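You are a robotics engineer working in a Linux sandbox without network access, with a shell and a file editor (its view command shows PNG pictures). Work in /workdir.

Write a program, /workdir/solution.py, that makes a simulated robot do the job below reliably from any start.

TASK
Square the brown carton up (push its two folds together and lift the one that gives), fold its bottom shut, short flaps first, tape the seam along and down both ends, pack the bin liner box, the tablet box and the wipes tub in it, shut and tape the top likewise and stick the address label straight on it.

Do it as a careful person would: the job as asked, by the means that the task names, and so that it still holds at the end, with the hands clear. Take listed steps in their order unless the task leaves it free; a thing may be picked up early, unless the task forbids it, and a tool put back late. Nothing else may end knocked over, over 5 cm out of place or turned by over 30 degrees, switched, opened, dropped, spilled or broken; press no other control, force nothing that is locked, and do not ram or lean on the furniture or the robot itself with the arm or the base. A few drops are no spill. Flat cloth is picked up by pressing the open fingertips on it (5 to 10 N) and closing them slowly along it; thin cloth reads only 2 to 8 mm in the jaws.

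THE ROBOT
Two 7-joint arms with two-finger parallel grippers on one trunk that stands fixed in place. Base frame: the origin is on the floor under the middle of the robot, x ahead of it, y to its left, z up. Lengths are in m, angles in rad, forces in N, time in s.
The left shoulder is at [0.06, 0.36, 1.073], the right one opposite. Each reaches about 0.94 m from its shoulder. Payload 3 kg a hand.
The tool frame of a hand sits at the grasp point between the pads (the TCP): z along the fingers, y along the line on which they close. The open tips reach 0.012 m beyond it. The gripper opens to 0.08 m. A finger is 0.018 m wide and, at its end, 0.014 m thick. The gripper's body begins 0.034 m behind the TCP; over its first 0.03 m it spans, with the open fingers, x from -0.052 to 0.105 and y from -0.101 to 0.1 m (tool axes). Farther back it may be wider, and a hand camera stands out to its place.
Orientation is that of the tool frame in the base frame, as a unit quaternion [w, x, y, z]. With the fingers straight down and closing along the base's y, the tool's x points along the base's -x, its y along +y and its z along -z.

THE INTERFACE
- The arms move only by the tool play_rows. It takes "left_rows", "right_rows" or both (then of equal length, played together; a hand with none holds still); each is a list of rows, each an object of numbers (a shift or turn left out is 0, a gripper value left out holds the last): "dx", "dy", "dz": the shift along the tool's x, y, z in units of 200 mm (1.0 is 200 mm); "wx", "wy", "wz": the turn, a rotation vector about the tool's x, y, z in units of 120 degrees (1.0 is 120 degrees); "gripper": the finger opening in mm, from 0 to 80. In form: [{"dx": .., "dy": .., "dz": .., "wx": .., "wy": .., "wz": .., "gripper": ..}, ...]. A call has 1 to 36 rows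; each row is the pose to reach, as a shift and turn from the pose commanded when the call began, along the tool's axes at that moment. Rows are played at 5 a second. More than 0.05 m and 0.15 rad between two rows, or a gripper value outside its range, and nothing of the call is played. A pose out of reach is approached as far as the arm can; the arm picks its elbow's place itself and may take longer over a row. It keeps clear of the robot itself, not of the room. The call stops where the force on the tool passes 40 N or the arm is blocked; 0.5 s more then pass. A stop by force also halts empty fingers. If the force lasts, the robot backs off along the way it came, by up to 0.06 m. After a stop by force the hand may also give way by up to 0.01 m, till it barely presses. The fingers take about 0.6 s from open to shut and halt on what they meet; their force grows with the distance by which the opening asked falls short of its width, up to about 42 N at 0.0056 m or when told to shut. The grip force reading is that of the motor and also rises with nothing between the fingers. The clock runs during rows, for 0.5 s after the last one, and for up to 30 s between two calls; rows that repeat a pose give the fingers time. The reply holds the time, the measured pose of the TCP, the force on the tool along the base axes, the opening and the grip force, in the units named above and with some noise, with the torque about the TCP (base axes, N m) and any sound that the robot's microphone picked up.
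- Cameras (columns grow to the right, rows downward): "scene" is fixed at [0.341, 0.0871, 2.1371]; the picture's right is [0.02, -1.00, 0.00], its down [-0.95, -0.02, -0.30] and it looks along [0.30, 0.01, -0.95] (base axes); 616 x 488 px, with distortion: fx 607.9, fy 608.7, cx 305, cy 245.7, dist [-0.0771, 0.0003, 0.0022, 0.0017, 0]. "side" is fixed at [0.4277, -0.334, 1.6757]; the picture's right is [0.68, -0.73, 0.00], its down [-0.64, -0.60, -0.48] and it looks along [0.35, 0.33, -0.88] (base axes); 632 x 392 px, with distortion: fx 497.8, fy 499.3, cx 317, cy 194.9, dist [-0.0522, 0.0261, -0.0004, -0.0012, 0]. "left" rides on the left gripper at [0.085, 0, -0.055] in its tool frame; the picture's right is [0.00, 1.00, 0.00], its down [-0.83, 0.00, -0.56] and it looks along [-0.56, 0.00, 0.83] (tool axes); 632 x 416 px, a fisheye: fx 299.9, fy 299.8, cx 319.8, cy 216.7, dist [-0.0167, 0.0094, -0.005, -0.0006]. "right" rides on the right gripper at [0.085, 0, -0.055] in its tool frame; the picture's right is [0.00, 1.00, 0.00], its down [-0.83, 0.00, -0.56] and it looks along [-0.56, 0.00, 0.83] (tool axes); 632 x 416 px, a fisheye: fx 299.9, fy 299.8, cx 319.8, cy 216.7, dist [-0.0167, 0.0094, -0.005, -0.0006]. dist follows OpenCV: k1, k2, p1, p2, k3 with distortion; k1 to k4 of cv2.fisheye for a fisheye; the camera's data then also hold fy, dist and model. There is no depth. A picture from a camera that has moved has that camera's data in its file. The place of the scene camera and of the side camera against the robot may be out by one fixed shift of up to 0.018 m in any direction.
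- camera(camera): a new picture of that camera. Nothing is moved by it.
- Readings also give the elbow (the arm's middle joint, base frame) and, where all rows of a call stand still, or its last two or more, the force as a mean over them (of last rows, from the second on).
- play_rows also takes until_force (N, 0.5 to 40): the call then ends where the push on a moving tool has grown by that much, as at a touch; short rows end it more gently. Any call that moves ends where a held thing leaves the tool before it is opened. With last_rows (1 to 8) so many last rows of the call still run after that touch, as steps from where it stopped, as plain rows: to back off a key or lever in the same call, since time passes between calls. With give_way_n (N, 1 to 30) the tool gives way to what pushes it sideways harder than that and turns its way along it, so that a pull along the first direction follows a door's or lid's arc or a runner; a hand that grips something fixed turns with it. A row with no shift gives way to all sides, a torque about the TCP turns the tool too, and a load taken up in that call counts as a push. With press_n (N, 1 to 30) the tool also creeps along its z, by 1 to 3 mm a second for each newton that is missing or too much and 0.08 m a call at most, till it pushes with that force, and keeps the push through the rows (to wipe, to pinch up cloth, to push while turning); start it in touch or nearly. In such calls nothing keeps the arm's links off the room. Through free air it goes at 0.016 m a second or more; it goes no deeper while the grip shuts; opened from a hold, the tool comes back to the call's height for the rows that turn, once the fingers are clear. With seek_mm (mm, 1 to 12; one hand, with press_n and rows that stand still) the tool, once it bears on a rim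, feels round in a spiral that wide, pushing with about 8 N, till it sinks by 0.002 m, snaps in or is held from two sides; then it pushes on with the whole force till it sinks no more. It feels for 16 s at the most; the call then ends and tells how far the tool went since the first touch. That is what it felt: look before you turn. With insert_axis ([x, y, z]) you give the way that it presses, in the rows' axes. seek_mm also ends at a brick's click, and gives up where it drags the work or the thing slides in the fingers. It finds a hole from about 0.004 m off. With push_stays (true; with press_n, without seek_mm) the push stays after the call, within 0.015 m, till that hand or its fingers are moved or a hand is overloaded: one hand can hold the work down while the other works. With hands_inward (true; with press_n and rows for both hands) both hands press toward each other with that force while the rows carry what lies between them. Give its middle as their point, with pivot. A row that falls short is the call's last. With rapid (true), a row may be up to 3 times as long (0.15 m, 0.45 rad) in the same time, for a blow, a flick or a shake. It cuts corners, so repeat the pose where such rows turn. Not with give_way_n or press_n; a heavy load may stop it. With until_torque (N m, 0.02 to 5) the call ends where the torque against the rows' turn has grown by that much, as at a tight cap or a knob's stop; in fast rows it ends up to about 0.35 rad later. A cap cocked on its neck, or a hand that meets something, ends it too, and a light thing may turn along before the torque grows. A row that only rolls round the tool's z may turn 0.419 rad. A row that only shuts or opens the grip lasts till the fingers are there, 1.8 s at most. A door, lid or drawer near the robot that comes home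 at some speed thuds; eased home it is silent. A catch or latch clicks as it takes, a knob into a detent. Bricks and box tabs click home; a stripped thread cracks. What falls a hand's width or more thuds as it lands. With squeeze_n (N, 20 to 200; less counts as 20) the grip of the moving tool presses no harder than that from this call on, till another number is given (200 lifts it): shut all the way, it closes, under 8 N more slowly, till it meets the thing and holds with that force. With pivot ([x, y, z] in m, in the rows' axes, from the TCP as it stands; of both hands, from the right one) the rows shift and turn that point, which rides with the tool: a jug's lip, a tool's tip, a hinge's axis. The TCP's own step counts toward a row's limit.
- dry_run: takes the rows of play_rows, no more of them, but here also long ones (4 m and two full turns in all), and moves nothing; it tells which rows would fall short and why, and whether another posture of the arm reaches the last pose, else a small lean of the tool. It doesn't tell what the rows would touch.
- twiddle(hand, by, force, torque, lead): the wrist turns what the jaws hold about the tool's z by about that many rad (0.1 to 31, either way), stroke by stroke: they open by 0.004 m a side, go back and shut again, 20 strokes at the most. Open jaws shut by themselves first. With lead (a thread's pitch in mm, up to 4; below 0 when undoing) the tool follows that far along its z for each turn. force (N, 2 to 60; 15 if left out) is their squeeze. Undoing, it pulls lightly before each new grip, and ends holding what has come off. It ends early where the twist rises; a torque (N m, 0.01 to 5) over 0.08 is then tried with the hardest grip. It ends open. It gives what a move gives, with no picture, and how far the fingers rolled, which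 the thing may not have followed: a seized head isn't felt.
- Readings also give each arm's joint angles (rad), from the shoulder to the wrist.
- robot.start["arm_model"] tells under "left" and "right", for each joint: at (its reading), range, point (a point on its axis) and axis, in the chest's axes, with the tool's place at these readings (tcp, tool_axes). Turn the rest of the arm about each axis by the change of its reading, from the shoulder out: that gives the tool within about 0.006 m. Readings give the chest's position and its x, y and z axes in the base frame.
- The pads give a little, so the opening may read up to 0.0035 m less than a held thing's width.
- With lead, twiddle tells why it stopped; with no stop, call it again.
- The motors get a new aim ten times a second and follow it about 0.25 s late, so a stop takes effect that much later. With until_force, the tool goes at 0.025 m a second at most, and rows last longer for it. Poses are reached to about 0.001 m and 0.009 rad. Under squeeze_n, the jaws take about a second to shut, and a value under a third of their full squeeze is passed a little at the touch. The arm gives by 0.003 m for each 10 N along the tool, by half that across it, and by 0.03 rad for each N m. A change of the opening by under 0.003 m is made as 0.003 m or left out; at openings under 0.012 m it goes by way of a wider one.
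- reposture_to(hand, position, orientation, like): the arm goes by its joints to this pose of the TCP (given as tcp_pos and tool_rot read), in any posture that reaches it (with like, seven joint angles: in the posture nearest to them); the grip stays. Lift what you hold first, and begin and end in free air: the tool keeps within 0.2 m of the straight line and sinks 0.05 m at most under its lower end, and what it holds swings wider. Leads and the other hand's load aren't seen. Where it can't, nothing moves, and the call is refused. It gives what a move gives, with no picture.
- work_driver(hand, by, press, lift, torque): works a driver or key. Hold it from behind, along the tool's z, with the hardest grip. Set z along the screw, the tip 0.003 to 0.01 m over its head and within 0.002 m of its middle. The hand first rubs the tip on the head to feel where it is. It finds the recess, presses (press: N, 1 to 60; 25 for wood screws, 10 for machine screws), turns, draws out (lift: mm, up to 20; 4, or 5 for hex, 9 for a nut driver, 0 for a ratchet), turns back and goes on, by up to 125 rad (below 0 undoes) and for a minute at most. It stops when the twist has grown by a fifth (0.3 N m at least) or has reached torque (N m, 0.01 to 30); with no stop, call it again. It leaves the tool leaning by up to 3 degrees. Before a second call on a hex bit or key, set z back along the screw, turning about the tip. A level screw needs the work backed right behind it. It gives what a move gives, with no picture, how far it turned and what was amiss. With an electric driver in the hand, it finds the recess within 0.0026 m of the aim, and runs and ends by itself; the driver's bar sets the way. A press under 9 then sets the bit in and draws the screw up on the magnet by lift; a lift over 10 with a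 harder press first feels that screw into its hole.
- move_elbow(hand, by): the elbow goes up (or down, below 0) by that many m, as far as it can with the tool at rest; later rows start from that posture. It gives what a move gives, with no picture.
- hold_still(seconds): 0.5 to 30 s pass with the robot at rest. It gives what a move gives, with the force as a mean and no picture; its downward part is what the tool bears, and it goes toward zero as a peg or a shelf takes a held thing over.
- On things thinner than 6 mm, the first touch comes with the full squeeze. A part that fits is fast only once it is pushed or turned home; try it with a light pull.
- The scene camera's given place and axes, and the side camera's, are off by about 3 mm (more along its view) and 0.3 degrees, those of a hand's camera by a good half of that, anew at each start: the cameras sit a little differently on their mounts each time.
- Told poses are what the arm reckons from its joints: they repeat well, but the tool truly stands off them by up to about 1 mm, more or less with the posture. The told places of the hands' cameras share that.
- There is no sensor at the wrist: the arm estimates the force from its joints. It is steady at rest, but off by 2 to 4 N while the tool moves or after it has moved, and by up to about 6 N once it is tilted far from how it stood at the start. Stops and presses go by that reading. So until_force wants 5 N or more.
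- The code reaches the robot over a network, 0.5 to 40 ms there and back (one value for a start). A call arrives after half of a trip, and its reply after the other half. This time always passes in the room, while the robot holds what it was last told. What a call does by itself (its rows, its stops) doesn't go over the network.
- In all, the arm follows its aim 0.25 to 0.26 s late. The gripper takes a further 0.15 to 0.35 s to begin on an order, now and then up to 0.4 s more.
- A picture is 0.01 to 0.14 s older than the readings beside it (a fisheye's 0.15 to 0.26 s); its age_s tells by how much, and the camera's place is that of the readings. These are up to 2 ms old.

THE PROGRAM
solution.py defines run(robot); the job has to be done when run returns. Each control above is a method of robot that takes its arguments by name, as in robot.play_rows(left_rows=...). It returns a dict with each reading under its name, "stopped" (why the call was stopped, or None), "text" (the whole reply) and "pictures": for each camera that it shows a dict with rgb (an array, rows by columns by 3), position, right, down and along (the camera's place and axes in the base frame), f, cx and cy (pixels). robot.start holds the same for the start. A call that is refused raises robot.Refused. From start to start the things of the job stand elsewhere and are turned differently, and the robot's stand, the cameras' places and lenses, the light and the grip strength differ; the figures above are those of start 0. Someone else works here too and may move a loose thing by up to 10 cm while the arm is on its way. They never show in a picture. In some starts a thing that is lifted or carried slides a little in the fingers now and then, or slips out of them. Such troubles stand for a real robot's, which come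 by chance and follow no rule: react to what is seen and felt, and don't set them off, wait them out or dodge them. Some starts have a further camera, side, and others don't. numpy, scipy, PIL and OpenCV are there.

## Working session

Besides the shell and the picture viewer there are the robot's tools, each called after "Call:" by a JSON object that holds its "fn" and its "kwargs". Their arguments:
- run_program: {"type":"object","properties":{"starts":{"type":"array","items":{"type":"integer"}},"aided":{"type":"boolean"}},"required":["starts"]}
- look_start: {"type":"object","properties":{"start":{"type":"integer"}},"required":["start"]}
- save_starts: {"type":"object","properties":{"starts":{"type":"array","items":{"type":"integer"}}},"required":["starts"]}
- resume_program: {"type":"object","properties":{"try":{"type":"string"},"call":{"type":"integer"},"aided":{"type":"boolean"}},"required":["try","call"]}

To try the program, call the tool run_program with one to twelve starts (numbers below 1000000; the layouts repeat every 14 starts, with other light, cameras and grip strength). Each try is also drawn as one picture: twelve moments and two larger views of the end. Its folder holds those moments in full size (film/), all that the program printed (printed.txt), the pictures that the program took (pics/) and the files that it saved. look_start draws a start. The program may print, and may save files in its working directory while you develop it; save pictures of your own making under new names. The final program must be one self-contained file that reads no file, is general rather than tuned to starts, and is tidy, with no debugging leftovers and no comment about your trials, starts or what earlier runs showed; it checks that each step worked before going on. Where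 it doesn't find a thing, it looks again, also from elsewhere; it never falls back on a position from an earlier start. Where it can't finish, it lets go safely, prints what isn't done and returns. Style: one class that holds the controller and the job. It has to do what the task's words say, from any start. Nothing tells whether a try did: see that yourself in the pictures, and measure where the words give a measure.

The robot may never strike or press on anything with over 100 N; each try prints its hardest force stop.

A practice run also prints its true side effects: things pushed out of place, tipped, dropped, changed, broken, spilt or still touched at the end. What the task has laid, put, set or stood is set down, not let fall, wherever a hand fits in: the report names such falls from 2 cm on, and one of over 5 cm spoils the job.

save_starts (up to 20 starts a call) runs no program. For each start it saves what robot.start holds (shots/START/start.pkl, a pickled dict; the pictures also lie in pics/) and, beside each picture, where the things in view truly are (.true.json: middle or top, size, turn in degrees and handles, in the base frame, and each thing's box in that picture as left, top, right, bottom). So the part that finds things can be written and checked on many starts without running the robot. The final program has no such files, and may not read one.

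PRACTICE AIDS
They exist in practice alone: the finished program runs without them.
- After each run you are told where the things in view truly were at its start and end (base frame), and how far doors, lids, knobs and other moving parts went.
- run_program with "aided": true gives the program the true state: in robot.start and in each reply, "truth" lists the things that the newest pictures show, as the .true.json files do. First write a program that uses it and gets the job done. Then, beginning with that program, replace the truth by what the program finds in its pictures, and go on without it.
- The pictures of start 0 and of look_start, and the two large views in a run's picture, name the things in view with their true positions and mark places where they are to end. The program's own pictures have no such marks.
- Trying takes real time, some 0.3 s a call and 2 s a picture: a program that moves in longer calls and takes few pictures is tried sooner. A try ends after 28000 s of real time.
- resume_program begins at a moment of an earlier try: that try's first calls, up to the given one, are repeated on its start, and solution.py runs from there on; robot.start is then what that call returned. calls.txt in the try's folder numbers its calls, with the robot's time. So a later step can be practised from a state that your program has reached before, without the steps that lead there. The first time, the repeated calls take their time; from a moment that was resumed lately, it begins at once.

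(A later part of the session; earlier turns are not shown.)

Call:
{"fn": "run_program", "kwargs": {"starts": [28,30,31,33,35,41], "aided": true}}

```text
start 28: the program ran to its end; ended at 340 s after 126 calls; force stops 0; side effects: none; picture: runs/046_start28/film.png
truly, at the start (base frame, m): brown carton middle [0.74, 0.025, 0.752], turned -90.0 degrees; bin liner box middle [0.708, 0.396, 0.772], turned 97.0 degrees; brown carton inside top [0.695, 0.025, 0.828], turned -90.0 degrees; tablet box middle [0.768, 0.261, 0.775], turned -127.0 degrees; wipes tub middle [0.607, 0.333, 0.785], turned 42.0 degrees; address label middle [0.875, 0.31, 0.825], turned -90.0 degrees; brown carton back bottom flap middle [0.651, -0.125, 0.761], turned to 0.0 degrees (shut 90.0, open 0.0); brown carton back wall middle [0.74, -0.125, 0.761], turned to 178.0 degrees (shut 90.0, open 0.0); brown carton back top flap middle [0.829, -0.125, 0.761], turned to 0.0 degrees (shut 90.0, open 0.0); red tape gun middle [0.749, -0.386, 0.779], turned 10.0 degrees; brown carton front bottom flap middle [0.651, 0.025, 0.752], turned to 0.0 degrees (shut 90.0, open 0.0); brown carton left bottom flap middle [0.655, 0.06, 0.758], turned to 0.0 degrees (shut 90.0, open 0.0); brown carton left wall middle [0.74, 0.06, 0.758], turned to 2.0 degrees (shut 90.0, open 0.0); brown carton front top flap middle [0.829, 0.025, 0.752], turned to 0.0 degrees (shut 90.0, open 0.0); brown carton left top flap middle [0.825, 0.06, 0.758], turned to 0.0 degrees (shut 90.0, open 0.0)
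truly, at the end (base frame, m): brown carton middle [0.803, -0.275, 0.876], turned 21.0 degrees; bin liner box middle [0.708, 0.396, 0.772], turned 97.0 degrees; brown carton inside top [0.776, -0.203, 0.921], turned 21.0 degrees; tablet box middle [0.768, 0.261, 0.775], turned -127.0 degrees; wipes tub middle [0.607, 0.333, 0.785], turned 42.0 degrees; address label middle [0.875, 0.31, 0.825], turned -90.0 degrees; brown carton left bottom flap middle [0.707, -0.229, 0.925], turned to 87.0 degrees (shut 90.0, open 0.0); brown carton back bottom flap middle [0.759, -0.159, 0.951], turned to 51.3 degrees (shut 90.0, open 0.0); brown carton front bottom flap middle [0.793, -0.247, 0.951], turned to 51.3 degrees (shut 90.0, open 0.0); brown carton left wall middle [0.672, -0.243, 0.876], turned to 89.9 degrees (shut 90.0, open 0.0); brown carton back wall middle [0.749, -0.131, 0.876], turned to 90.1 degrees (shut 90.0, open 0.0); brown carton right bottom flap middle [0.845, -0.177, 0.925], turned to 87.0 degrees (shut 90.0, open 0.0); brown carton left top flap middle [0.672, -0.243, 0.792], turned to -0.0 degrees (shut 90.0, open 0.0); brown carton right wall middle [0.881, -0.163, 0.876], turned to 89.9 degrees (shut 90.0, open 0.0); brown carton back top flap middle [0.749, -0.131, 0.788], turned to -1.0 degrees (shut 90.0, open 0.0); brown carton front top flap middle [0.803, -0.274, 0.788], turned to 1.3 degrees (shut 90.0, open 0.0)
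truly, parts that move: brown carton back bottom flap turns from 90 (shut) to 0 (open) degrees: 0 at the start, -74.7 to 90.3 on the way, 51.3 at the end; brown carton back wall turns from 90 (shut) to 0 (open) degrees: 178 at the start, 45.5 to 178 on the way, 90.1 at the end; brown carton back top flap turns from 90 (shut) to 0 (open) degrees: 0 at the start, -1.2 to 7.3 on the way, -1 at the end; brown carton front bottom flap turns from 90 (shut) to 0 (open) degrees: 0 at the start, -74.5 to 90.1 on the way, 51.3 at the end; brown carton left bottom flap turns from 90 (shut) to 0 (open) degrees: 0 at the start, 0 to 107.3 on the way, 87 at the end; brown carton left wall turns from 90 (shut) to 0 (open) degrees: 2 at the start, 2 to 134.5 on the way, 89.9 at the end; brown carton front top flap turns from 90 (shut) to 0 (open) degrees: 0 at the start, -0.1 to 3.3 on the way, 1.3 at the end; brown carton left top flap turns from 90 (shut) to 0 (open) degrees: 0 at the start, 0 to 0 on the way, -0 at the end
Given up because the tape doesn't hold the flaps. Not done: taping the bottom; turning the carton upright; opening the long top flaps; packing the goods; folding the short top flaps; folding the long top flaps; taping the top; sticking the label on

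start 30: the program ran to its end; ended at 357 s after 134 calls; force stops 0; side effects: none; picture: runs/046_start30/film.png
truly, at the start (base frame, m): brown carton middle [0.668, -0.035, 0.752], turned -60.0 degrees; bin liner box middle [0.729, 0.339, 0.772], turned 157.0 degrees; brown carton inside top [0.629, -0.057, 0.828], turned -60.0 degrees; tablet box middle [0.764, 0.22, 0.775], turned -75.0 degrees; wipes tub middle [0.843, 0.211, 0.785], turned 99.0 degrees; address label middle [0.853, 0.32, 0.825], turned -87.0 degrees; brown carton front bottom flap middle [0.591, -0.079, 0.752], turned to 0.0 degrees (shut 90.0, open 0.0); brown carton back bottom flap middle [0.665, -0.209, 0.761], turned to 0.0 degrees (shut 90.0, open 0.0); brown carton left bottom flap middle [0.577, -0.047, 0.758], turned to 0.0 degrees (shut 90.0, open 0.0); brown carton right bottom flap middle [0.686, -0.238, 0.754], turned to -0.0 degrees (shut 90.0, open 0.0); brown carton back wall middle [0.742, -0.165, 0.761], turned to 178.0 degrees (shut 90.0, open 0.0); brown carton left wall middle [0.65, -0.004, 0.758], turned to 2.0 degrees (shut 90.0, open 0.0); brown carton right wall middle [0.76, -0.195, 0.754], turned to 2.0 degrees (shut 90.0, open 0.0); brown carton left top flap middle [0.724, 0.038, 0.758], turned to 0.0 degrees (shut 90.0, open 0.0); brown carton front top flap middle [0.745, 0.009, 0.752], turned to 0.0 degrees (shut 90.0, open 0.0); brown carton back top flap middle [0.82, -0.121, 0.761], turned to 0.0 degrees (shut 90.0, open 0.0)
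truly, at the end (base frame, m): brown carton middle [0.662, -0.154, 0.876], turned -3.0 degrees; bin liner box middle [0.729, 0.339, 0.772], turned 157.0 degrees; brown carton inside top [0.665, -0.077, 0.921], turned -3.0 degrees; tablet box middle [0.764, 0.22, 0.775], turned -75.0 degrees; wipes tub middle [0.843, 0.211, 0.785], turned 99.0 degrees; address label middle [0.853, 0.32, 0.825], turned -87.0 degrees; brown carton back bottom flap middle [0.673, -0.039, 0.927], turned to 90.3 degrees (shut 90.0, open 0.0); brown carton front bottom flap middle [0.664, -0.115, 0.927], turned to 90.3 degrees (shut 90.0, open 0.0); brown carton back wall middle [0.675, 0.0, 0.876], turned to 92.4 degrees (shut 90.0, open 0.0); brown carton left bottom flap middle [0.595, -0.075, 0.923], turned to 90.0 degrees (shut 90.0, open 0.0); brown carton right bottom flap middle [0.742, -0.079, 0.923], turned to 90.0 degrees (shut 90.0, open 0.0); brown carton left wall middle [0.557, -0.072, 0.876], turned to 87.6 degrees (shut 90.0, open 0.0); brown carton right wall middle [0.78, -0.082, 0.876], turned to 87.6 degrees (shut 90.0, open 0.0); brown carton back top flap middle [0.675, -0.001, 0.788], turned to 1.2 degrees (shut 90.0, open 0.0); brown carton front top flap middle [0.662, -0.153, 0.788], turned to 1.2 degrees (shut 90.0, open 0.0); brown carton left top flap middle [0.557, -0.072, 0.792], turned to -0.0 degrees (shut 90.0, open 0.0)
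truly, parts that move: brown carton front bottom flap turns from 90 (shut) to 0 (open) degrees: 0 at the start, -74.3 to 90.3 on the way, 90.3 at the end; brown carton back bottom flap turns from 90 (shut) to 0 (open) degrees: 0 at the start, -75.3 to 90.3 on the way, 90.3 at the end; brown carton left bottom flap turns from 90 (shut) to 0 (open) degrees: 0 at the start, 0 to 105.9 on the way, 90 at the end; brown carton right bottom flap turns from 90 (shut) to 0 (open) degrees: -0 at the start, -0 to 107.8 on the way, 90 at the end; brown carton back wall turns from 90 (shut) to 0 (open) degrees: 178 at the start, 46.3 to 178 on the way, 92.4 at the end; brown carton left wall turns from 90 (shut) to 0 (open) degrees: 2 at the start, 2 to 133.7 on the way, 87.6 at the end; brown carton right wall turns from 90 (shut) to 0 (open) degrees: 2 at the start, 2 to 133.7 on the way, 87.6 at the end; brown carton left top flap turns from 90 (shut) to 0 (open) degrees: 0 at the start, 0 to 0 on the way, -0 at the end
Given up because the tape doesn't hold the flaps. Not done: taping the bottom; turning the carton upright; opening the long top flaps; packing the goods; folding the short top flaps; folding the long top flaps; taping the top; sticking the label on

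start 31: the program ran to its end; ended at 113 s after 60 calls; force stops 0; side effects: none; picture: runs/046_start31/film.png
truly, at the start (base frame, m): brown carton middle [0.652, -0.002, 0.752], turned 74.0 degrees; bin liner box middle [0.676, 0.429, 0.772], turned -156.0 degrees; brown carton inside top [0.695, -0.014, 0.828], turned 74.0 degrees; tablet box middle [0.818, 0.35, 0.775], turned 46.0 degrees; wipes tub middle [0.628, 0.339, 0.785], turned -97.0 degrees; address label middle [0.928, 0.32, 0.825], turned -101.0 degrees; brown carton left wall middle [0.642, -0.036, 0.758], turned to 2.0 degrees (shut 90.0, open 0.0); brown carton left bottom flap middle [0.724, -0.059, 0.758], turned to 0.0 degrees (shut 90.0, open 0.0); brown carton left top flap middle [0.561, -0.012, 0.758], turned to 0.0 degrees (shut 90.0, open 0.0); brown carton front bottom flap middle [0.737, -0.027, 0.752], turned to 0.0 degrees (shut 90.0, open 0.0); brown carton front top flap middle [0.567, 0.022, 0.752], turned to 0.0 degrees (shut 90.0, open 0.0); brown carton back wall middle [0.693, 0.142, 0.761], turned to 178.0 degrees (shut 90.0, open 0.0); brown carton back bottom flap middle [0.779, 0.118, 0.761], turned to 0.0 degrees (shut 90.0, open 0.0); brown carton back top flap middle [0.608, 0.167, 0.761], turned to 0.0 degrees (shut 90.0, open 0.0); leaflet middle [1.006, -0.011, 0.883], turned -103.0 degrees; red tape gun middle [0.815, -0.422, 0.779], turned 33.0 degrees
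truly, at the end (base frame, m): brown carton middle [0.659, -0.134, 0.752], turned 93.0 degrees; bin liner box middle [0.676, 0.429, 0.772], turned -156.0 degrees; brown carton inside top [0.703, -0.132, 0.828], turned 93.0 degrees; tablet box middle [0.818, 0.35, 0.775], turned 46.0 degrees; wipes tub middle [0.628, 0.339, 0.785], turned -97.0 degrees; address label middle [0.928, 0.32, 0.825], turned -101.0 degrees; brown carton front top flap middle [0.57, -0.138, 0.752], turned to 0.1 degrees (shut 90.0, open 0.0); brown carton left wall middle [0.66, -0.169, 0.758], turned to 2.0 degrees (shut 90.0, open 0.0); brown carton left top flap middle [0.576, -0.173, 0.758], turned to 0.0 degrees (shut 90.0, open 0.0); brown carton back wall middle [0.652, 0.016, 0.761], turned to 178.0 degrees (shut 90.0, open 0.0); brown carton front bottom flap middle [0.748, -0.13, 0.752], turned to 0.0 degrees (shut 90.0, open 0.0); brown carton left bottom flap middle [0.745, -0.165, 0.758], turned to 0.0 degrees (shut 90.0, open 0.0); brown carton back top flap middle [0.563, 0.012, 0.761], turned to 0.0 degrees (shut 90.0, open 0.0); brown carton right wall middle [0.65, 0.051, 0.754], turned to 2.0 degrees (shut 90.0, open 0.0); brown carton right top flap middle [0.565, 0.047, 0.754], turned to -0.0 degrees (shut 90.0, open 0.0); brown carton back bottom flap middle [0.741, 0.02, 0.761], turned to 0.0 degrees (shut 90.0, open 0.0)
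truly, parts that move: brown carton left wall turns from 90 (shut) to 0 (open) degrees: 2 at the start, 2 to 2 on the way, 2 at the end; brown carton left bottom flap turns from 90 (shut) to 0 (open) degrees: 0 at the start, 0 to 0 on the way, 0 at the end; brown carton left top flap turns from 90 (shut) to 0 (open) degrees: 0 at the start, 0 to 0 on the way, 0 at the end; brown carton front bottom flap turns from 90 (shut) to 0 (open) degrees: 0 at the start, 0 to 0 on the way, 0 at the end; brown carton front top flap turns from 90 (shut) to 0 (open) degrees: 0 at the start, 0 to 0.1 on the way, 0.1 at the end; brown carton back wall turns from 90 (shut) to 0 (open) degrees: 178 at the start, 178 to 178 on the way, 178 at the end; brown carton back bottom flap turns from 90 (shut) to 0 (open) degrees: 0 at the start, 0 to 0 on the way, 0 at the end; brown carton back top flap turns from 90 (shut) to 0 (open) degrees: 0 at the start, 0 to 0 on the way, 0 at the end
Given up because the flat carton can't be slid into place. Not done: squaring the carton; standing it bottom up; opening the long bottom flaps; folding the short bottom flaps; folding the long bottom flaps; taping the bottom; turning the carton upright; opening the long top flaps; packing the goods; folding the short top flaps; folding the long top flaps; taping the top; sticking the label on

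start 33: the program ran to its end; ended at 363 s after 142 calls; force stops 0; side effects: none; picture: runs/046_start33/film.png
truly, at the start (base frame, m): brown carton middle [0.705, 0.005, 0.752], turned -93.0 degrees; bin liner box middle [0.695, 0.293, 0.772], turned 153.0 degrees; brown carton inside top [0.661, 0.008, 0.828], turned -93.0 degrees; tablet box middle [0.928, 0.144, 0.775], turned 61.0 degrees; wipes tub middle [0.607, 0.204, 0.785], turned -92.0 degrees; address label middle [0.857, 0.331, 0.825], turned -60.0 degrees; brown carton back wall middle [0.697, -0.145, 0.761], turned to 178.0 degrees (shut 90.0, open 0.0); brown carton back bottom flap middle [0.608, -0.14, 0.761], turned to 0.0 degrees (shut 90.0, open 0.0); brown carton right wall middle [0.695, -0.18, 0.754], turned to 2.0 degrees (shut 90.0, open 0.0); brown carton right bottom flap middle [0.61, -0.175, 0.754], turned to -0.0 degrees (shut 90.0, open 0.0); brown carton back top flap middle [0.786, -0.15, 0.761], turned to 0.0 degrees (shut 90.0, open 0.0); brown carton right top flap middle [0.78, -0.184, 0.754], turned to -0.0 degrees (shut 90.0, open 0.0); brown carton left bottom flap middle [0.623, 0.045, 0.758], turned to 0.0 degrees (shut 90.0, open 0.0); brown carton front bottom flap middle [0.617, 0.01, 0.752], turned to 0.0 degrees (shut 90.0, open 0.0); brown carton left wall middle [0.707, 0.04, 0.758], turned to 2.0 degrees (shut 90.0, open 0.0); brown carton front top flap middle [0.794, 0.0, 0.752], turned to 0.0 degrees (shut 90.0, open 0.0)
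truly, at the end (base frame, m): brown carton middle [0.682, -0.117, 0.876], turned -7.0 degrees; bin liner box middle [0.695, 0.293, 0.772], turned 153.0 degrees; brown carton inside top [0.691, -0.041, 0.921], turned -7.0 degrees; tablet box middle [0.928, 0.144, 0.775], turned 61.0 degrees; wipes tub middle [0.599, 0.41, 0.785], turned -92.0 degrees; address label middle [0.857, 0.331, 0.825], turned -60.0 degrees; brown carton back bottom flap middle [0.695, 0.006, 0.951], turned to 50.7 degrees (shut 90.0, open 0.0); brown carton front bottom flap middle [0.685, -0.092, 0.955], turned to 42.4 degrees (shut 90.0, open 0.0); brown carton left bottom flap middle [0.617, -0.032, 0.925], turned to 87.3 degrees (shut 90.0, open 0.0); brown carton back wall middle [0.699, 0.035, 0.876], turned to 89.7 degrees (shut 90.0, open 0.0); brown carton left wall middle [0.579, -0.028, 0.876], turned to 90.3 degrees (shut 90.0, open 0.0); brown carton right bottom flap middle [0.763, -0.05, 0.925], turned to 86.7 degrees (shut 90.0, open 0.0); brown carton right wall middle [0.801, -0.054, 0.876], turned to 90.3 degrees (shut 90.0, open 0.0); brown carton back top flap middle [0.699, 0.035, 0.788], turned to 0.3 degrees (shut 90.0, open 0.0); brown carton front top flap middle [0.682, -0.116, 0.788], turned to 1.3 degrees (shut 90.0, open 0.0); brown carton left top flap middle [0.579, -0.028, 0.792], turned to -0.0 degrees (shut 90.0, open 0.0)
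truly, parts that move: brown carton back wall turns from 90 (shut) to 0 (open) degrees: 178 at the start, 45.4 to 178 on the way, 89.7 at the end; brown carton back bottom flap turns from 90 (shut) to 0 (open) degrees: 0 at the start, -74.6 to 90.3 on the way, 50.7 at the end; brown carton right wall turns from 90 (shut) to 0 (open) degrees: 2 at the start, 2 to 134.6 on the way, 90.3 at the end; brown carton right bottom flap turns from 90 (shut) to 0 (open) degrees: -0 at the start, -0 to 107.5 on the way, 86.7 at the end; brown carton back top flap turns from 90 (shut) to 0 (open) degrees: 0 at the start, -2.7 to 11.8 on the way, 0.3 at the end; brown carton right top flap turns from 90 (shut) to 0 (open) degrees: -0 at the start, -0 to -0 on the way, -0 at the end; brown carton left bottom flap turns from 90 (shut) to 0 (open) degrees: 0 at the start, 0 to 107.2 on the way, 87.3 at the end; brown carton front bottom flap turns from 90 (shut) to 0 (open) degrees: 0 at the start, -74 to 90.2 on the way, 42.4 at the end
Given up because the tape doesn't hold the flaps. Not done: taping the bottom; turning the carton upright; opening the long top flaps; packing the goods; folding the short top flaps; folding the long top flaps; taping the top; sticking the label on

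start 35: the program ran to its end; ended at 370 s after 145 calls; force stops 0; side effects: none; picture: runs/046_start35/film.png
truly, at the start (base frame, m): brown carton middle [0.722, 0.032, 0.752], turned -96.0 degrees; bin liner box middle [0.742, 0.263, 0.772], turned -175.0 degrees; brown carton inside top [0.678, 0.037, 0.828], turned -96.0 degrees; tablet box middle [0.892, 0.251, 0.775], turned 127.0 degrees; wipes tub middle [0.637, 0.224, 0.785], turned 139.0 degrees; address label middle [0.775, 0.393, 0.825], turned -63.0 degrees; brown carton back bottom flap middle [0.617, -0.107, 0.761], turned to 0.0 degrees (shut 90.0, open 0.0); brown carton back wall middle [0.706, -0.117, 0.761], turned to 178.0 degrees (shut 90.0, open 0.0); brown carton front bottom flap middle [0.634, 0.042, 0.752], turned to 0.0 degrees (shut 90.0, open 0.0); brown carton left bottom flap middle [0.641, 0.076, 0.758], turned to 0.0 degrees (shut 90.0, open 0.0); label feeder middle [0.798, 0.405, 0.787], turned -63.0 degrees; brown carton back top flap middle [0.794, -0.127, 0.761], turned to 0.0 degrees (shut 90.0, open 0.0); brown carton left wall middle [0.726, 0.067, 0.758], turned to 2.0 degrees (shut 90.0, open 0.0); brown carton front top flap middle [0.81, 0.022, 0.752], turned to 0.0 degrees (shut 90.0, open 0.0); brown carton left top flap middle [0.81, 0.058, 0.758], turned to 0.0 degrees (shut 90.0, open 0.0)
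truly, at the end (base frame, m): brown carton middle [0.663, -0.131, 0.876], turned -2.0 degrees; bin liner box middle [0.742, 0.263, 0.772], turned -175.0 degrees; brown carton inside top [0.666, -0.055, 0.921], turned -2.0 degrees; tablet box middle [0.892, 0.251, 0.775], turned 127.0 degrees; wipes tub middle [0.603, 0.29, 0.785], turned 141.0 degrees; address label middle [0.775, 0.393, 0.825], turned -63.0 degrees; brown carton back bottom flap middle [0.673, -0.016, 0.927], turned to 90.3 degrees (shut 90.0, open 0.0); brown carton front bottom flap middle [0.664, -0.093, 0.927], turned to 90.3 degrees (shut 90.0, open 0.0); brown carton left bottom flap middle [0.595, -0.053, 0.923], turned to 90.0 degrees (shut 90.0, open 0.0); brown carton back wall middle [0.675, 0.022, 0.876], turned to 92.3 degrees (shut 90.0, open 0.0); brown carton right bottom flap middle [0.742, -0.056, 0.923], turned to 90.0 degrees (shut 90.0, open 0.0); brown carton left wall middle [0.557, -0.05, 0.876], turned to 87.7 degrees (shut 90.0, open 0.0); brown carton right wall middle [0.781, -0.059, 0.876], turned to 87.7 degrees (shut 90.0, open 0.0); brown carton front top flap middle [0.663, -0.131, 0.788], turned to 0.5 degrees (shut 90.0, open 0.0); brown carton back top flap middle [0.675, 0.021, 0.788], turned to 1.8 degrees (shut 90.0, open 0.0); brown carton left top flap middle [0.557, -0.05, 0.792], turned to -0.0 degrees (shut 90.0, open 0.0)
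truly, parts that move: brown carton back bottom flap turns from 90 (shut) to 0 (open) degrees: 0 at the start, -75.1 to 90.3 on the way, 90.3 at the end; brown carton back wall turns from 90 (shut) to 0 (open) degrees: 178 at the start, 45.2 to 178 on the way, 92.3 at the end; brown carton front bottom flap turns from 90 (shut) to 0 (open) degrees: 0 at the start, -74.5 to 90.3 on the way, 90.3 at the end; brown carton left bottom flap turns from 90 (shut) to 0 (open) degrees: 0 at the start, 0 to 107.5 on the way, 90 at the end; brown carton back top flap turns from 90 (shut) to 0 (open) degrees: 0 at the start, 0 to 7.6 on the way, 1.8 at the end; brown carton left wall turns from 90 (shut) to 0 (open) degrees: 2 at the start, 2 to 134.8 on the way, 87.7 at the end; brown carton front top flap turns from 90 (shut) to 0 (open) degrees: 0 at the start, 0 to 4.2 on the way, 0.5 at the end; brown carton left top flap turns from 90 (shut) to 0 (open) degrees: 0 at the start, 0 to 0 on the way, -0 at the end
Given up because the tape doesn't hold the flaps. Not done: taping the bottom; turning the carton upright; opening the long top flaps; packing the goods; folding the short top flaps; folding the long top flaps; taping the top; sticking the label on

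start 41: the program ran to its end; ended at 406 s after 164 calls; force stops 0; side effects: none; picture: runs/046_start41/film.png
truly, at the start (base frame, m): brown carton middle [0.711, -0.105, 0.752], turned -83.0 degrees; bin liner box middle [0.743, 0.15, 0.772], turned 139.0 degrees; brown carton inside top [0.667, -0.11, 0.828], turned -83.0 degrees; tablet box middle [0.583, 0.156, 0.775], turned 70.0 degrees; wipes tub middle [0.654, 0.302, 0.785], turned -14.0 degrees; address label middle [0.953, 0.193, 0.825], turned -68.0 degrees; brown carton back bottom flap middle [0.64, -0.264, 0.761], turned to 0.0 degrees (shut 90.0, open 0.0); brown carton right bottom flap middle [0.648, -0.298, 0.754], turned to -0.0 degrees (shut 90.0, open 0.0); brown carton front bottom flap middle [0.623, -0.115, 0.752], turned to 0.0 degrees (shut 90.0, open 0.0); brown carton left bottom flap middle [0.623, -0.079, 0.758], turned to 0.0 degrees (shut 90.0, open 0.0); brown carton back wall middle [0.728, -0.254, 0.761], turned to 178.0 degrees (shut 90.0, open 0.0); brown carton right wall middle [0.732, -0.289, 0.754], turned to 2.0 degrees (shut 90.0, open 0.0); brown carton left wall middle [0.707, -0.07, 0.758], turned to 2.0 degrees (shut 90.0, open 0.0); brown carton back top flap middle [0.817, -0.243, 0.761], turned to 0.0 degrees (shut 90.0, open 0.0)
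truly, at the end (base frame, m): brown carton middle [0.655, -0.131, 0.876], turned -1.0 degrees; bin liner box middle [0.601, 0.439, 0.772], turned 150.0 degrees; brown carton inside top [0.656, -0.055, 0.921], turned -1.0 degrees; tablet box middle [0.781, 0.319, 0.775], turned 60.0 degrees; wipes tub middle [0.654, 0.302, 0.785], turned -14.0 degrees; address label middle [0.953, 0.193, 0.825], turned -68.0 degrees; brown carton back bottom flap middle [0.663, -0.016, 0.927], turned to 90.3 degrees (shut 90.0, open 0.0); brown carton front bottom flap middle [0.655, -0.093, 0.927], turned to 90.3 degrees (shut 90.0, open 0.0); brown carton left bottom flap middle [0.586, -0.055, 0.923], turned to 90.0 degrees (shut 90.0, open 0.0); brown carton back wall middle [0.664, 0.022, 0.876], turned to 92.5 degrees (shut 90.0, open 0.0); brown carton right bottom flap middle [0.733, -0.055, 0.923], turned to 90.0 degrees (shut 90.0, open 0.0); brown carton left wall middle [0.548, -0.052, 0.876], turned to 87.5 degrees (shut 90.0, open 0.0); brown carton right wall middle [0.771, -0.057, 0.876], turned to 87.5 degrees (shut 90.0, open 0.0); brown carton back top flap middle [0.664, 0.021, 0.788], turned to 1.9 degrees (shut 90.0, open 0.0); brown carton front top flap middle [0.655, -0.131, 0.788], turned to 0.6 degrees (shut 90.0, open 0.0); brown carton left top flap middle [0.548, -0.052, 0.792], turned to -0.0 degrees (shut 90.0, open 0.0)
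truly, parts that move: brown carton back bottom flap turns from 90 (shut) to 0 (open) degrees: 0 at the start, -74.6 to 90.3 on the way, 90.3 at the end; brown carton right bottom flap turns from 90 (shut) to 0 (open) degrees: -0 at the start, -0 to 108.3 on the way, 90 at the end; brown carton front bottom flap turns from 90 (shut) to 0 (open) degrees: 0 at the start, -73.8 to 90.3 on the way, 90.3 at the end; brown carton left bottom flap turns from 90 (shut) to 0 (open) degrees: 0 at the start, 0 to 106.4 on the way, 90 at the end; brown carton back wall turns from 90 (shut) to 0 (open) degrees: 178 at the start, 45.5 to 178 on the way, 92.5 at the end; brown carton right wall turns from 90 (shut) to 0 (open) degrees: 2 at the start, 2 to 134.5 on the way, 87.5 at the end; brown carton left wall turns from 90 (shut) to 0 (open) degrees: 2 at the start, 2 to 134.5 on the way, 87.5 at the end; brown carton back top flap turns from 90 (shut) to 0 (open) degrees: 0 at the start, 0 to 6.7 on the way, 1.9 at the end
Given up because the tape doesn't hold the flaps. Not done: taping the bottom; turning the carton upright; opening the long top flaps; packing the goods; folding the short top flaps; folding the long top flaps; taping the top; sticking the label on
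```

```bash
cd /workdir; ls dev dev/p; wc -l dev/p/*.py; cat dev/p/a_head.py
```

```text
dev:
a.py
col.py
ctl.py
data
e1.py
fake.py
hook.py
kin.py
last.sh
lib.py
m.py
m0.png
m1.png
m2.png
mk.py
mk.sh
mont.py
p
t.py
top.py
u.py
v.png
vt.py

dev/p:
a_head.py
b_ctl.py
c_goods.py
d_square.py
e_flaps.py
z_run.py
  379 dev/p/a_head.py
  190 dev/p/b_ctl.py
  119 dev/p/c_goods.py
  163 dev/p/d_square.py
  194 dev/p/e_flaps.py
   37 dev/p/z_run.py
 1082 total
"""Square, tape, pack, shut and label a carton with two arms and their hand cameras.

Lengths are in metres and angles in degrees. A pose is a pair (position, axes) in the base frame.
A place on the table is an array (x, y, yaw, ...).
"""
import itertools

import cv2
import numpy as np
from scipy.spatial.transform import Rotation

LEFT, RIGHT = "left", "right"
SIDE = {LEFT: 1, RIGHT: -1}
X, Y, UP = np.eye(3)
DOWN = np.diag([-1.0, 1.0, -1.0])
TABLE = 0.75
BENCH_X = 0.66

# The carton, measured between its creases.
LENGTH, WIDTH, WALL, FLAP, CARD = 0.22, 0.15, 0.101, 0.076, 0.0035
HALF_LENGTH, HALF_WIDTH, HALF_TUBE = LENGTH / 2 + CARD, WIDTH / 2 + CARD, WALL / 2 + FLAP

# Colours as (hue, tolerance of the hue, least saturation).
COLOURS = {"brown": (32, 12, 0.21), "tape": (29, 12, 0.55), "red": (0, 14, 0.4),
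           "green": (135, 30, 0.33), "blue": (215, 22, 0.36), "yellow": (52, 9, 0.42)}
LINER, TABLET, TUB, LABEL, GUN = "bin liner box", "tablet box", "wipes tub", "address label", "tape gun"
SIZES = {LINER: (0.105, 0.045, 0.045), TABLET: (0.075, 0.042, 0.05), TUB: (0.048, 0.048, 0.071),
         LABEL: (0.114, 0.076, 0.075)}
# How each is packed: left, near, lean of the hand, tilt of the thing, the edge it lands on, depth of the floor.
PACKING = {LINER: (-0.012, 0.053, 24, 27, 0.0225, 0.095), TABLET: (-0.028, -0.013, 28, -7, -0.021, 0.099),
           TUB: (0.039, 0.0, 0, 0, 0.024, 0.099)}
TONES = {LINER: "green", TABLET: "blue", TUB: "tub", LABEL: "label", GUN: "red"}


def unit(v):
    return np.asarray(v, float) / np.linalg.norm(v)


def sin(degrees):
    return np.sin(np.radians(degrees))


def cos(degrees):
    return np.cos(np.radians(degrees))


def heading(yaw):
    return np.array([cos(yaw), sin(yaw), 0.0])


def wrap(degrees, period=360):
    return (degrees + period / 2) % period - period / 2


def spot(place, z=TABLE):
    return np.array([place[0], place[1], z])


def turn(axis, degrees):
    return Rotation.from_rotvec(np.asarray(axis) * np.radians(degrees)).as_matrix()


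def facing(z, x):
    """Axes with the given z and with x as near to the given one as it can be."""
    z = unit(z)
    x = unit(x - z * np.dot(x, z))
    return np.column_stack([x, np.cross(z, x), z])


def shifted(pose, by):
    return pose[0] + by, pose[1]


def split(hand, axes):
    """Axes as a lean from straight down and a twist within the range of that hand's wrist."""
    _, _, z, w = Rotation.from_matrix(axes @ DOWN).as_quat()
    twist = SIDE[hand] * (110 - (110 - SIDE[hand] * np.degrees(2 * np.arctan2(z, w))) % 360)
    lean = Rotation.from_matrix(axes @ DOWN @ turn(UP, -twist)).as_rotvec(degrees=True)
    return np.array([lean[0], lean[1], twist])


def join(angles):
    return Rotation.from_rotvec([angles[0], angles[1], 0], degrees=True).as_matrix() @ turn(UP, angles[2]) @ DOWN


def block(centre, *edges):
    """The corners of the solid that these three edges span."""
    return centre + np.array(list(itertools.product((-0.5, 0.5), repeat=3))) @ np.array(edges)


def drum(foot, radius, height):
    ring = foot + radius * np.array([heading(a) for a in range(0, 360, 12)])
    return np.vstack([ring, ring + UP * height])


def thing_shape(name, place):
    """The convex solids that show the colour of a thing."""
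    ahead, left = heading(place[2]), heading(place[2] + 90)
    if name == GUN:
        return [block(spot(place, 0.779) + ahead * 0.005, ahead * 0.13, left * 0.022, UP * 0.03),
                drum(spot(place, 0.808) + ahead * 0.126 + left * 0.025, 0.035, 0.001)]
    length, width, height = SIZES[name]
    if name == TUB:
        return [np.vstack([drum(spot(place), 0.022, 0), drum(spot(place, TABLE + height - 0.01), width / 2, 0.01)])]
    if name == LABEL:
        return [block(spot(place, TABLE + height), ahead * length, left * width, UP * 0.0004)]
    return [block(spot(place, TABLE + height / 2), ahead * length, left * width, UP * height)]


def tube_shape(place):
    """The lying carton; place holds its middle, the way to the fold that gives and how far it is opened."""
    across, axis = heading(place[2]), heading(place[2] + 90)
    rise, face = across * cos(place[3]) + UP * sin(place[3]), across * sin(place[3]) - UP * cos(place[3])
    middle = spot(place, TABLE + CARD) + UP * WIDTH / 2 * sin(place[3])
    solids = []
    for side in (1, -1):
        for way, span, out, offset, reach in ((across, LENGTH, UP, rise * WIDTH, HALF_TUBE),
                                              (rise, WIDTH, face, across * LENGTH, HALF_TUBE - 0.004)):
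            centre = middle + side * (offset + out * CARD) / 2
            solids += [block(centre, way * span, axis * WALL, out * CARD),
                       block(centre, way * (span - 0.006), axis * 2 * reach, out * CARD)]
    return solids


def carton_shape(place, top):
    """The standing carton; place holds its middle, yaw and shear and how far four flaps are folded in."""
    ahead, left = heading(place[2]), heading(place[2] + 90 + place[3])
    solids = [block(spot(place, (TABLE + top) / 2), ahead * 2 * HALF_LENGTH, left * 2 * HALF_WIDTH, UP * (top - TABLE))]
    flaps = [(left, WIDTH, ahead * 0.214, 0), (-left, WIDTH, ahead * 0.214, 0),
             (ahead, LENGTH, left * 0.144, 0.004), (-ahead, LENGTH, left * 0.144, 0.004)]
    for (out, span, crease, sunk), angle in zip(flaps, place[4:]):
        leaf, face = UP * cos(angle) - out * sin(angle), UP * sin(angle) + out * cos(angle)
        hinge = spot(place, top - sunk) + out * (span + CARD) / 2
        solids.append(block(hinge + leaf * FLAP / 2, crease, leaf * FLAP, face * CARD))
    return solids


def rays(picture, pixels):
    """Directions in the base frame that these pixels of a fisheye picture look along."""
    offset = (np.asarray(pixels, float) - (picture["cx"], picture["cy"])) / (picture["f"], picture["fy"])
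    radius = angle = np.hypot(*offset.T) + 1e-9
    for _ in range(5):
        angle = radius / np.polyval([*picture["dist"][::-1], 1], angle ** 2)
    local = np.column_stack([offset * (np.sin(angle) / radius)[:, None], np.cos(angle)])
    return local @ picture["axes"]


def pixels_of(picture, points):
    local = (points - picture["position"]) @ picture["axes"].T
    radius = np.hypot(*local[:, :2].T) + 1e-9
    angle = np.arctan2(radius, local[:, 2])
    scale = angle * np.polyval([*picture["dist"][::-1], 1], angle ** 2) / radius
    return local[:, :2] * scale[:, None] * (picture["f"], picture["fy"]) + (picture["cx"], picture["cy"])


def ground(picture, pixels, z):
    """Where these pixels meet the level plane at height z."""
    direction = rays(picture, pixels)
    return picture["position"] + direction * ((z - picture["position"][2]) / np.minimum(direction[:, 2:], -1e-6))


def develop(picture):
    """Add white-balanced colours to a picture, and the part that the hand itself doesn't hide."""
    rgb = cv2.GaussianBlur(picture["rgb"].astype(np.float32), (0, 0), 0.7) + 1
    level = rgb.mean(2, keepdims=True)
    grey = (level[..., 0] > 0.7 * np.percentile(level, 60)) & (np.abs(rgb / level - 1).max(2) < 0.15)
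    rows, columns = np.indices(grey.shape)
    below, aside = rows - picture["cy"], np.abs(columns - picture["cx"])
    free = (np.hypot(below, aside) < 300) & (below < 170) & ((below < 62) | (aside < 88)) & (rows > 1)
    hsv = cv2.cvtColor(rgb / np.median(rgb[grey], 0), cv2.COLOR_RGB2HSV)
    axes = np.array([picture["right"], picture["down"], picture["along"]])
    return {**picture, "axes": axes, "hsv": hsv, "free": free}


def remounted(picture, mount):
    """The picture with its camera turned and shifted on its mount."""
    return {**picture, "position": picture["position"] + mount[3:] @ picture["axes"],
            "axes": Rotation.from_rotvec(mount[:3], degrees=True).as_matrix() @ picture["axes"]}


def filled(mask, least=30):
    """The convex hulls of the larger patches of a mask."""
    result = np.zeros(mask.shape, np.uint8)
    for contour in cv2.findContours(mask.astype(np.uint8), cv2.RETR_EXTERNAL, cv2.CHAIN_APPROX_SIMPLE)[0]:
        if cv2.contourArea(contour) > least:
            cv2.fillConvexPoly(result, cv2.convexHull(contour), 1)
    return result > 0


def paint(picture, colour):
    """The mask of a colour; a label is what is white on the dark feeder."""
    hue, saturation, value = cv2.split(picture["hsv"])
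    if colour == "label":
        rows, columns = np.nonzero(picture["free"] & (value < 0.45) & (saturation < 0.55))
        over = on_table(ground(picture, np.column_stack([columns, rows]), TABLE))
        dark = np.zeros(hue.shape, bool)
        dark[rows[over], columns[over]] = True
        return filled(dark, 1200) & (value > 0.8) & (saturation < 0.15)
    if colour == "tub":
        side = filled(paint(picture, "yellow"))
        distance = cv2.distanceTransform(np.uint8(~side), cv2.DIST_L2, 3)
        around = (distance <= distance.min() + 90) & (saturation < 0.12) & (value > 0.55)
        lid = np.uint8((saturation < 0.15) & (value > 1.17 * np.median(value[around]))) if around.any() else 0
        lid = cv2.morphologyEx(np.uint8(side | lid), cv2.MORPH_OPEN, np.ones((5, 5)))
        return cv2.morphologyEx(lid, cv2.MORPH_CLOSE, np.ones((7, 7))) > 0
    middle, tolerance, least = COLOURS[colour]
    return (np.abs(wrap(hue - middle)) < tolerance) & (saturation > least) & (value > 0.16)


def on_table(points):
    return (points[..., 0] > 0.52) & (points[..., 0] < 1.25) & (points[..., 1] > -0.75) & (points[..., 1] < 0.56)


def patches(picture, mask, z):
    """The middles of the largest patches of a mask that lie over the table, if they are at height z."""
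    _, _, stats, middles = cv2.connectedComponentsWithStats((mask & picture["free"]).astype(np.uint8))
    order = [i for i in np.argsort(-stats[:, cv2.CC_STAT_AREA]) if i and stats[i, cv2.CC_STAT_AREA] > 60]
    points = ground(picture, middles[order].reshape(-1, 2), z)
    return points[on_table(points)][:2]


def miss(picture, directions, solids):
    """By how many pixels each direction misses the solids; below zero inside their outline."""
    least = np.ones(len(directions))
    for corners in solids:
        seen = corners - picture["position"]
        local = seen @ facing(seen.mean(0), picture["axes"][0])
        ring = seen[cv2.convexHull((local[:, :2] / local[:, 2:]).astype(np.float32), returnPoints=False)[:, 0]]
        normals = np.cross(ring, np.roll(ring, 1, 0))
        normals /= np.linalg.norm(normals, axis=1, keepdims=True) + 1e-12
        least = np.minimum(least, (directions @ normals.T).max(1))
    return least * picture["f"]


def match(pictures, masks, shape, guesses, spread, reach=25):
    """Fit the outline of shape(place, picture) to the masks. Gives the best place and its score, up to 1."""
    views = []
    for picture, mask in zip(pictures, masks):
        contours = cv2.findContours(mask.astype(np.uint8), cv2.RETR_EXTERNAL, cv2.CHAIN_APPROX_NONE)[0]
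        contours = [c for c in contours if len(c) > 24]
        solid = cv2.drawContours(np.zeros(mask.shape, np.uint8), contours, -1, 1, cv2.FILLED)
        edge = np.vstack([np.zeros((0, 2), int)] + [c[::2, 0] for c in contours])
        grid = np.argwhere(picture["free"][::3, ::3])[:, ::-1] * 3
        views.append((picture, rays(picture, edge[picture["free"][edge[:, 1], edge[:, 0]]]),
                      rays(picture, grid), solid[grid[:, 1], grid[:, 0]]))

    def errors(place, margin, near):
        return np.concatenate([miss(p, edge, shape(place, p)) for p, edge in near]) + 0.5 + 0.3 * margin

    def refine(guess):
        near = [(p, edge[np.abs(miss(p, edge, shape(guess, p))) < 60]) for p, edge, _, _ in views]
        change, nudges = np.zeros(len(guess) + 1), np.eye(len(guess) + 1)
        for scale in np.geomspace(reach, 1.2, 16):
            error, *nudged = [errors(guess + c[:-1] * spread, c[-1], near) for c in (change, *(change + 0.01 * nudges))]
            slopes = (np.array(nudged) - error) / 0.01
            weighted = slopes * 0.1 / (1 + (error / scale) ** 2) ** 2
            change -= np.linalg.solve(weighted @ slopes.T + nudges, weighted @ error + change)
        return guess + change[:-1] * spread

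    def score(place):
        gaps = np.concatenate([miss(p, grid, shape(place, p)) for p, _, grid, _ in views])
        shown = np.concatenate([view[3] for view in views])
        inner, outer = shown[(gaps < -1.5) & (gaps > -8)], shown[(gaps > 1.5) & (gaps < 8)]
        return inner.mean() - outer.mean() if min(len(inner), len(outer)) > 15 else 0.0

    best = (None, 0.0)
    for guess in np.array(guesses, float):
        place = refine(guess)
        best = max(best, (place, score(place)), key=lambda result: result[1])
        if best[1] > 0.93:
            break
    return best


def lattice(*limits):
    return np.array(list(itertools.product(*(np.linspace(a, b, int((b - a) / 0.012) + 2) for a, b in limits))))


BODY = np.vstack([lattice((-0.021, 0.021), (-0.101, 0.101), (-0.05, -0.034)),
                  lattice((-0.03, 0.03), (-0.101, 0.101), (-0.105, -0.055)),
                  lattice((-0.052, -0.028), (-0.016, 0.016), (-0.078, -0.045)),
                  lattice((0.07, 0.105), (-0.012, 0.012), (-0.08, -0.048)),
                  *(drum(-UP * z, 0.046, -0.02) for z in (0.11, 0.15, 0.19))])
FINGER = np.vstack([lattice((-0.009, 0.009), (0, 0.014), (-0.01, 0.012)),
                    lattice((-0.009, 0.009), (0, 0.026), (-0.034, -0.016))])


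def hand_points(pose, opening):
    finger = FINGER + Y * opening / 2
    return pose[0] + np.vstack([BODY, finger, finger * (1, -1, 1)]) @ pose[1].T


def footprints(name, place):
    """Upright boxes (middle, yaw, half length, half width, height) that hold a thing."""
    if name == GUN:
        parts = [(0.005, 0, 0.066, 0.012, 0.045), (0.126, 0.025, 0.05, 0.05, 0.06), (0.2, -0.01, 0.05, 0.04, 0.06)]
    elif name == LABEL:
        parts = [(0.015, 0, 0.073, 0.06, 0.078)]
    else:
        parts = [(0, 0, SIZES[name][0] / 2, SIZES[name][1] / 2, SIZES[name][2])]
    return [(spot(place) + heading(place[2]) * u + heading(place[2] + 90) * v, place[2], *rest) for u, v, *rest in parts]


def room(points, boxes):
    """The least distance of the points from the boxes; below zero if one is inside."""
    least = 1.0
    for middle, yaw, half_length, half_width, height in boxes:
        local = (points - middle) @ turn(UP, yaw)
        beyond = np.column_stack([np.abs(local[:, :2]), local[:, 2]]) - (half_length, half_width, height)
        least = min(least, (np.linalg.norm(np.maximum(beyond, 0), axis=1) + np.minimum(beyond.max(1), 0)).min())
    return least


def stretch(hand, pose):
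    """How far the wrist is from the shoulder in this pose; the arm is straight at 0.72."""
    wrist = pose[0] - 0.21 * pose[1][:, 2] - (0.06, 0.36 * SIDE[hand], 1.073)
    local = wrist @ pose[1]
    return np.hypot(np.hypot(*local[:2]) - 0.088, local[2])


def leaning(out, degrees, camera=1):
    """Axes of a hand that leans towards out, with its camera on that side or, at -1, on the other."""
    return facing(-UP * cos(degrees) - out * sin(degrees), camera * (out * cos(degrees) - UP * sin(degrees)))


def held_at(point, axes, part):
    """The pose that brings a part of the hand, given in the tool's axes, to a point."""
    return point - axes @ part, axes


def touching(point, normal, axes):
    """The pose that sets the foremost corners of the shut fingertips on a point of a face."""
    corners = np.array([(x, y, 0.012) for x in (-0.009, 0.009) for y in (-0.014, 0.014)])
    depth = corners @ axes.T @ normal
    return held_at(point, axes, corners[depth < depth.min() + 1e-4].mean(0))


def backstop_pose(fold, across, lean, height=None):
    """The open fingertips stand against the fold of the lying carton that doesn't give."""
    height = 0.002 + 0.018 * sin(lean) if height is None else height
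    return held_at(fold + UP * height, leaning(-across, lean, -1), (0.009, 0, 0.012))


def hook_pose(fold, across, angle, inset=0.0):
    """One open finger hooks the fold that gives, with the carton opened by this angle."""
    ahead = np.cross(UP, across) * -np.sign(across[1])
    lean, radius = np.interp(angle, (6, 25), (18, 26)), WIDTH - inset
    along, back = ahead * sin(lean) - UP * cos(lean), -ahead * cos(lean) - UP * sin(lean)
    x, outward = back * cos(28) - across * sin(28), across * cos(28) + back * sin(28)
    reach = LENGTH + radius * cos(angle) + CARD * sin(angle) * (angle < 90)
    height = radius * sin(angle) + np.interp(angle, (15, 40), (0.01, 0.007)) - 0.08 * sin(28) * sin(lean)
    return fold + across * reach + UP * height - x * 0.009 - outward * 0.04 - along * 0.012, facing(along, x)


def clasp_poses(middle, axis, half_span, pitch, lean):
    """The fingertips of both hands face each other along the axis, pitched about it."""
    return {hand: held_at(middle + axis * side * half_span, turn(axis, pitch) @ leaning(axis * side, lean), (-0.009, 0, 0.012))
            for hand, side in SIDE.items()}


def grasp_pose(name, place, grip):
    """A grip is (twist against the thing, lean, sideways tilt, shift along the thing, depth below its top)."""
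    twist, lean, tilt, shift, depth = grip
    along = heading(place[2] + twist)
    return spot(place, TABLE + SIZES[name][2] - depth) + along * shift, turn(along, tilt) @ leaning(along, lean, -1)


def grip_width(name, grip):
    return SIZES[name][0 if grip[0] % 180 == 90 else 1]


def label_pose(tips, ahead, pitch):
    return held_at(tips, facing(ahead * cos(pitch) - UP * sin(pitch), np.cross(UP, ahead)), (0, 0, 0.012))


def tries(trouble, count=3):
    """Count attempts; a loop over them that isn't left early ends in this trouble."""
    yield from range(count)
    raise RuntimeError(trouble)
```

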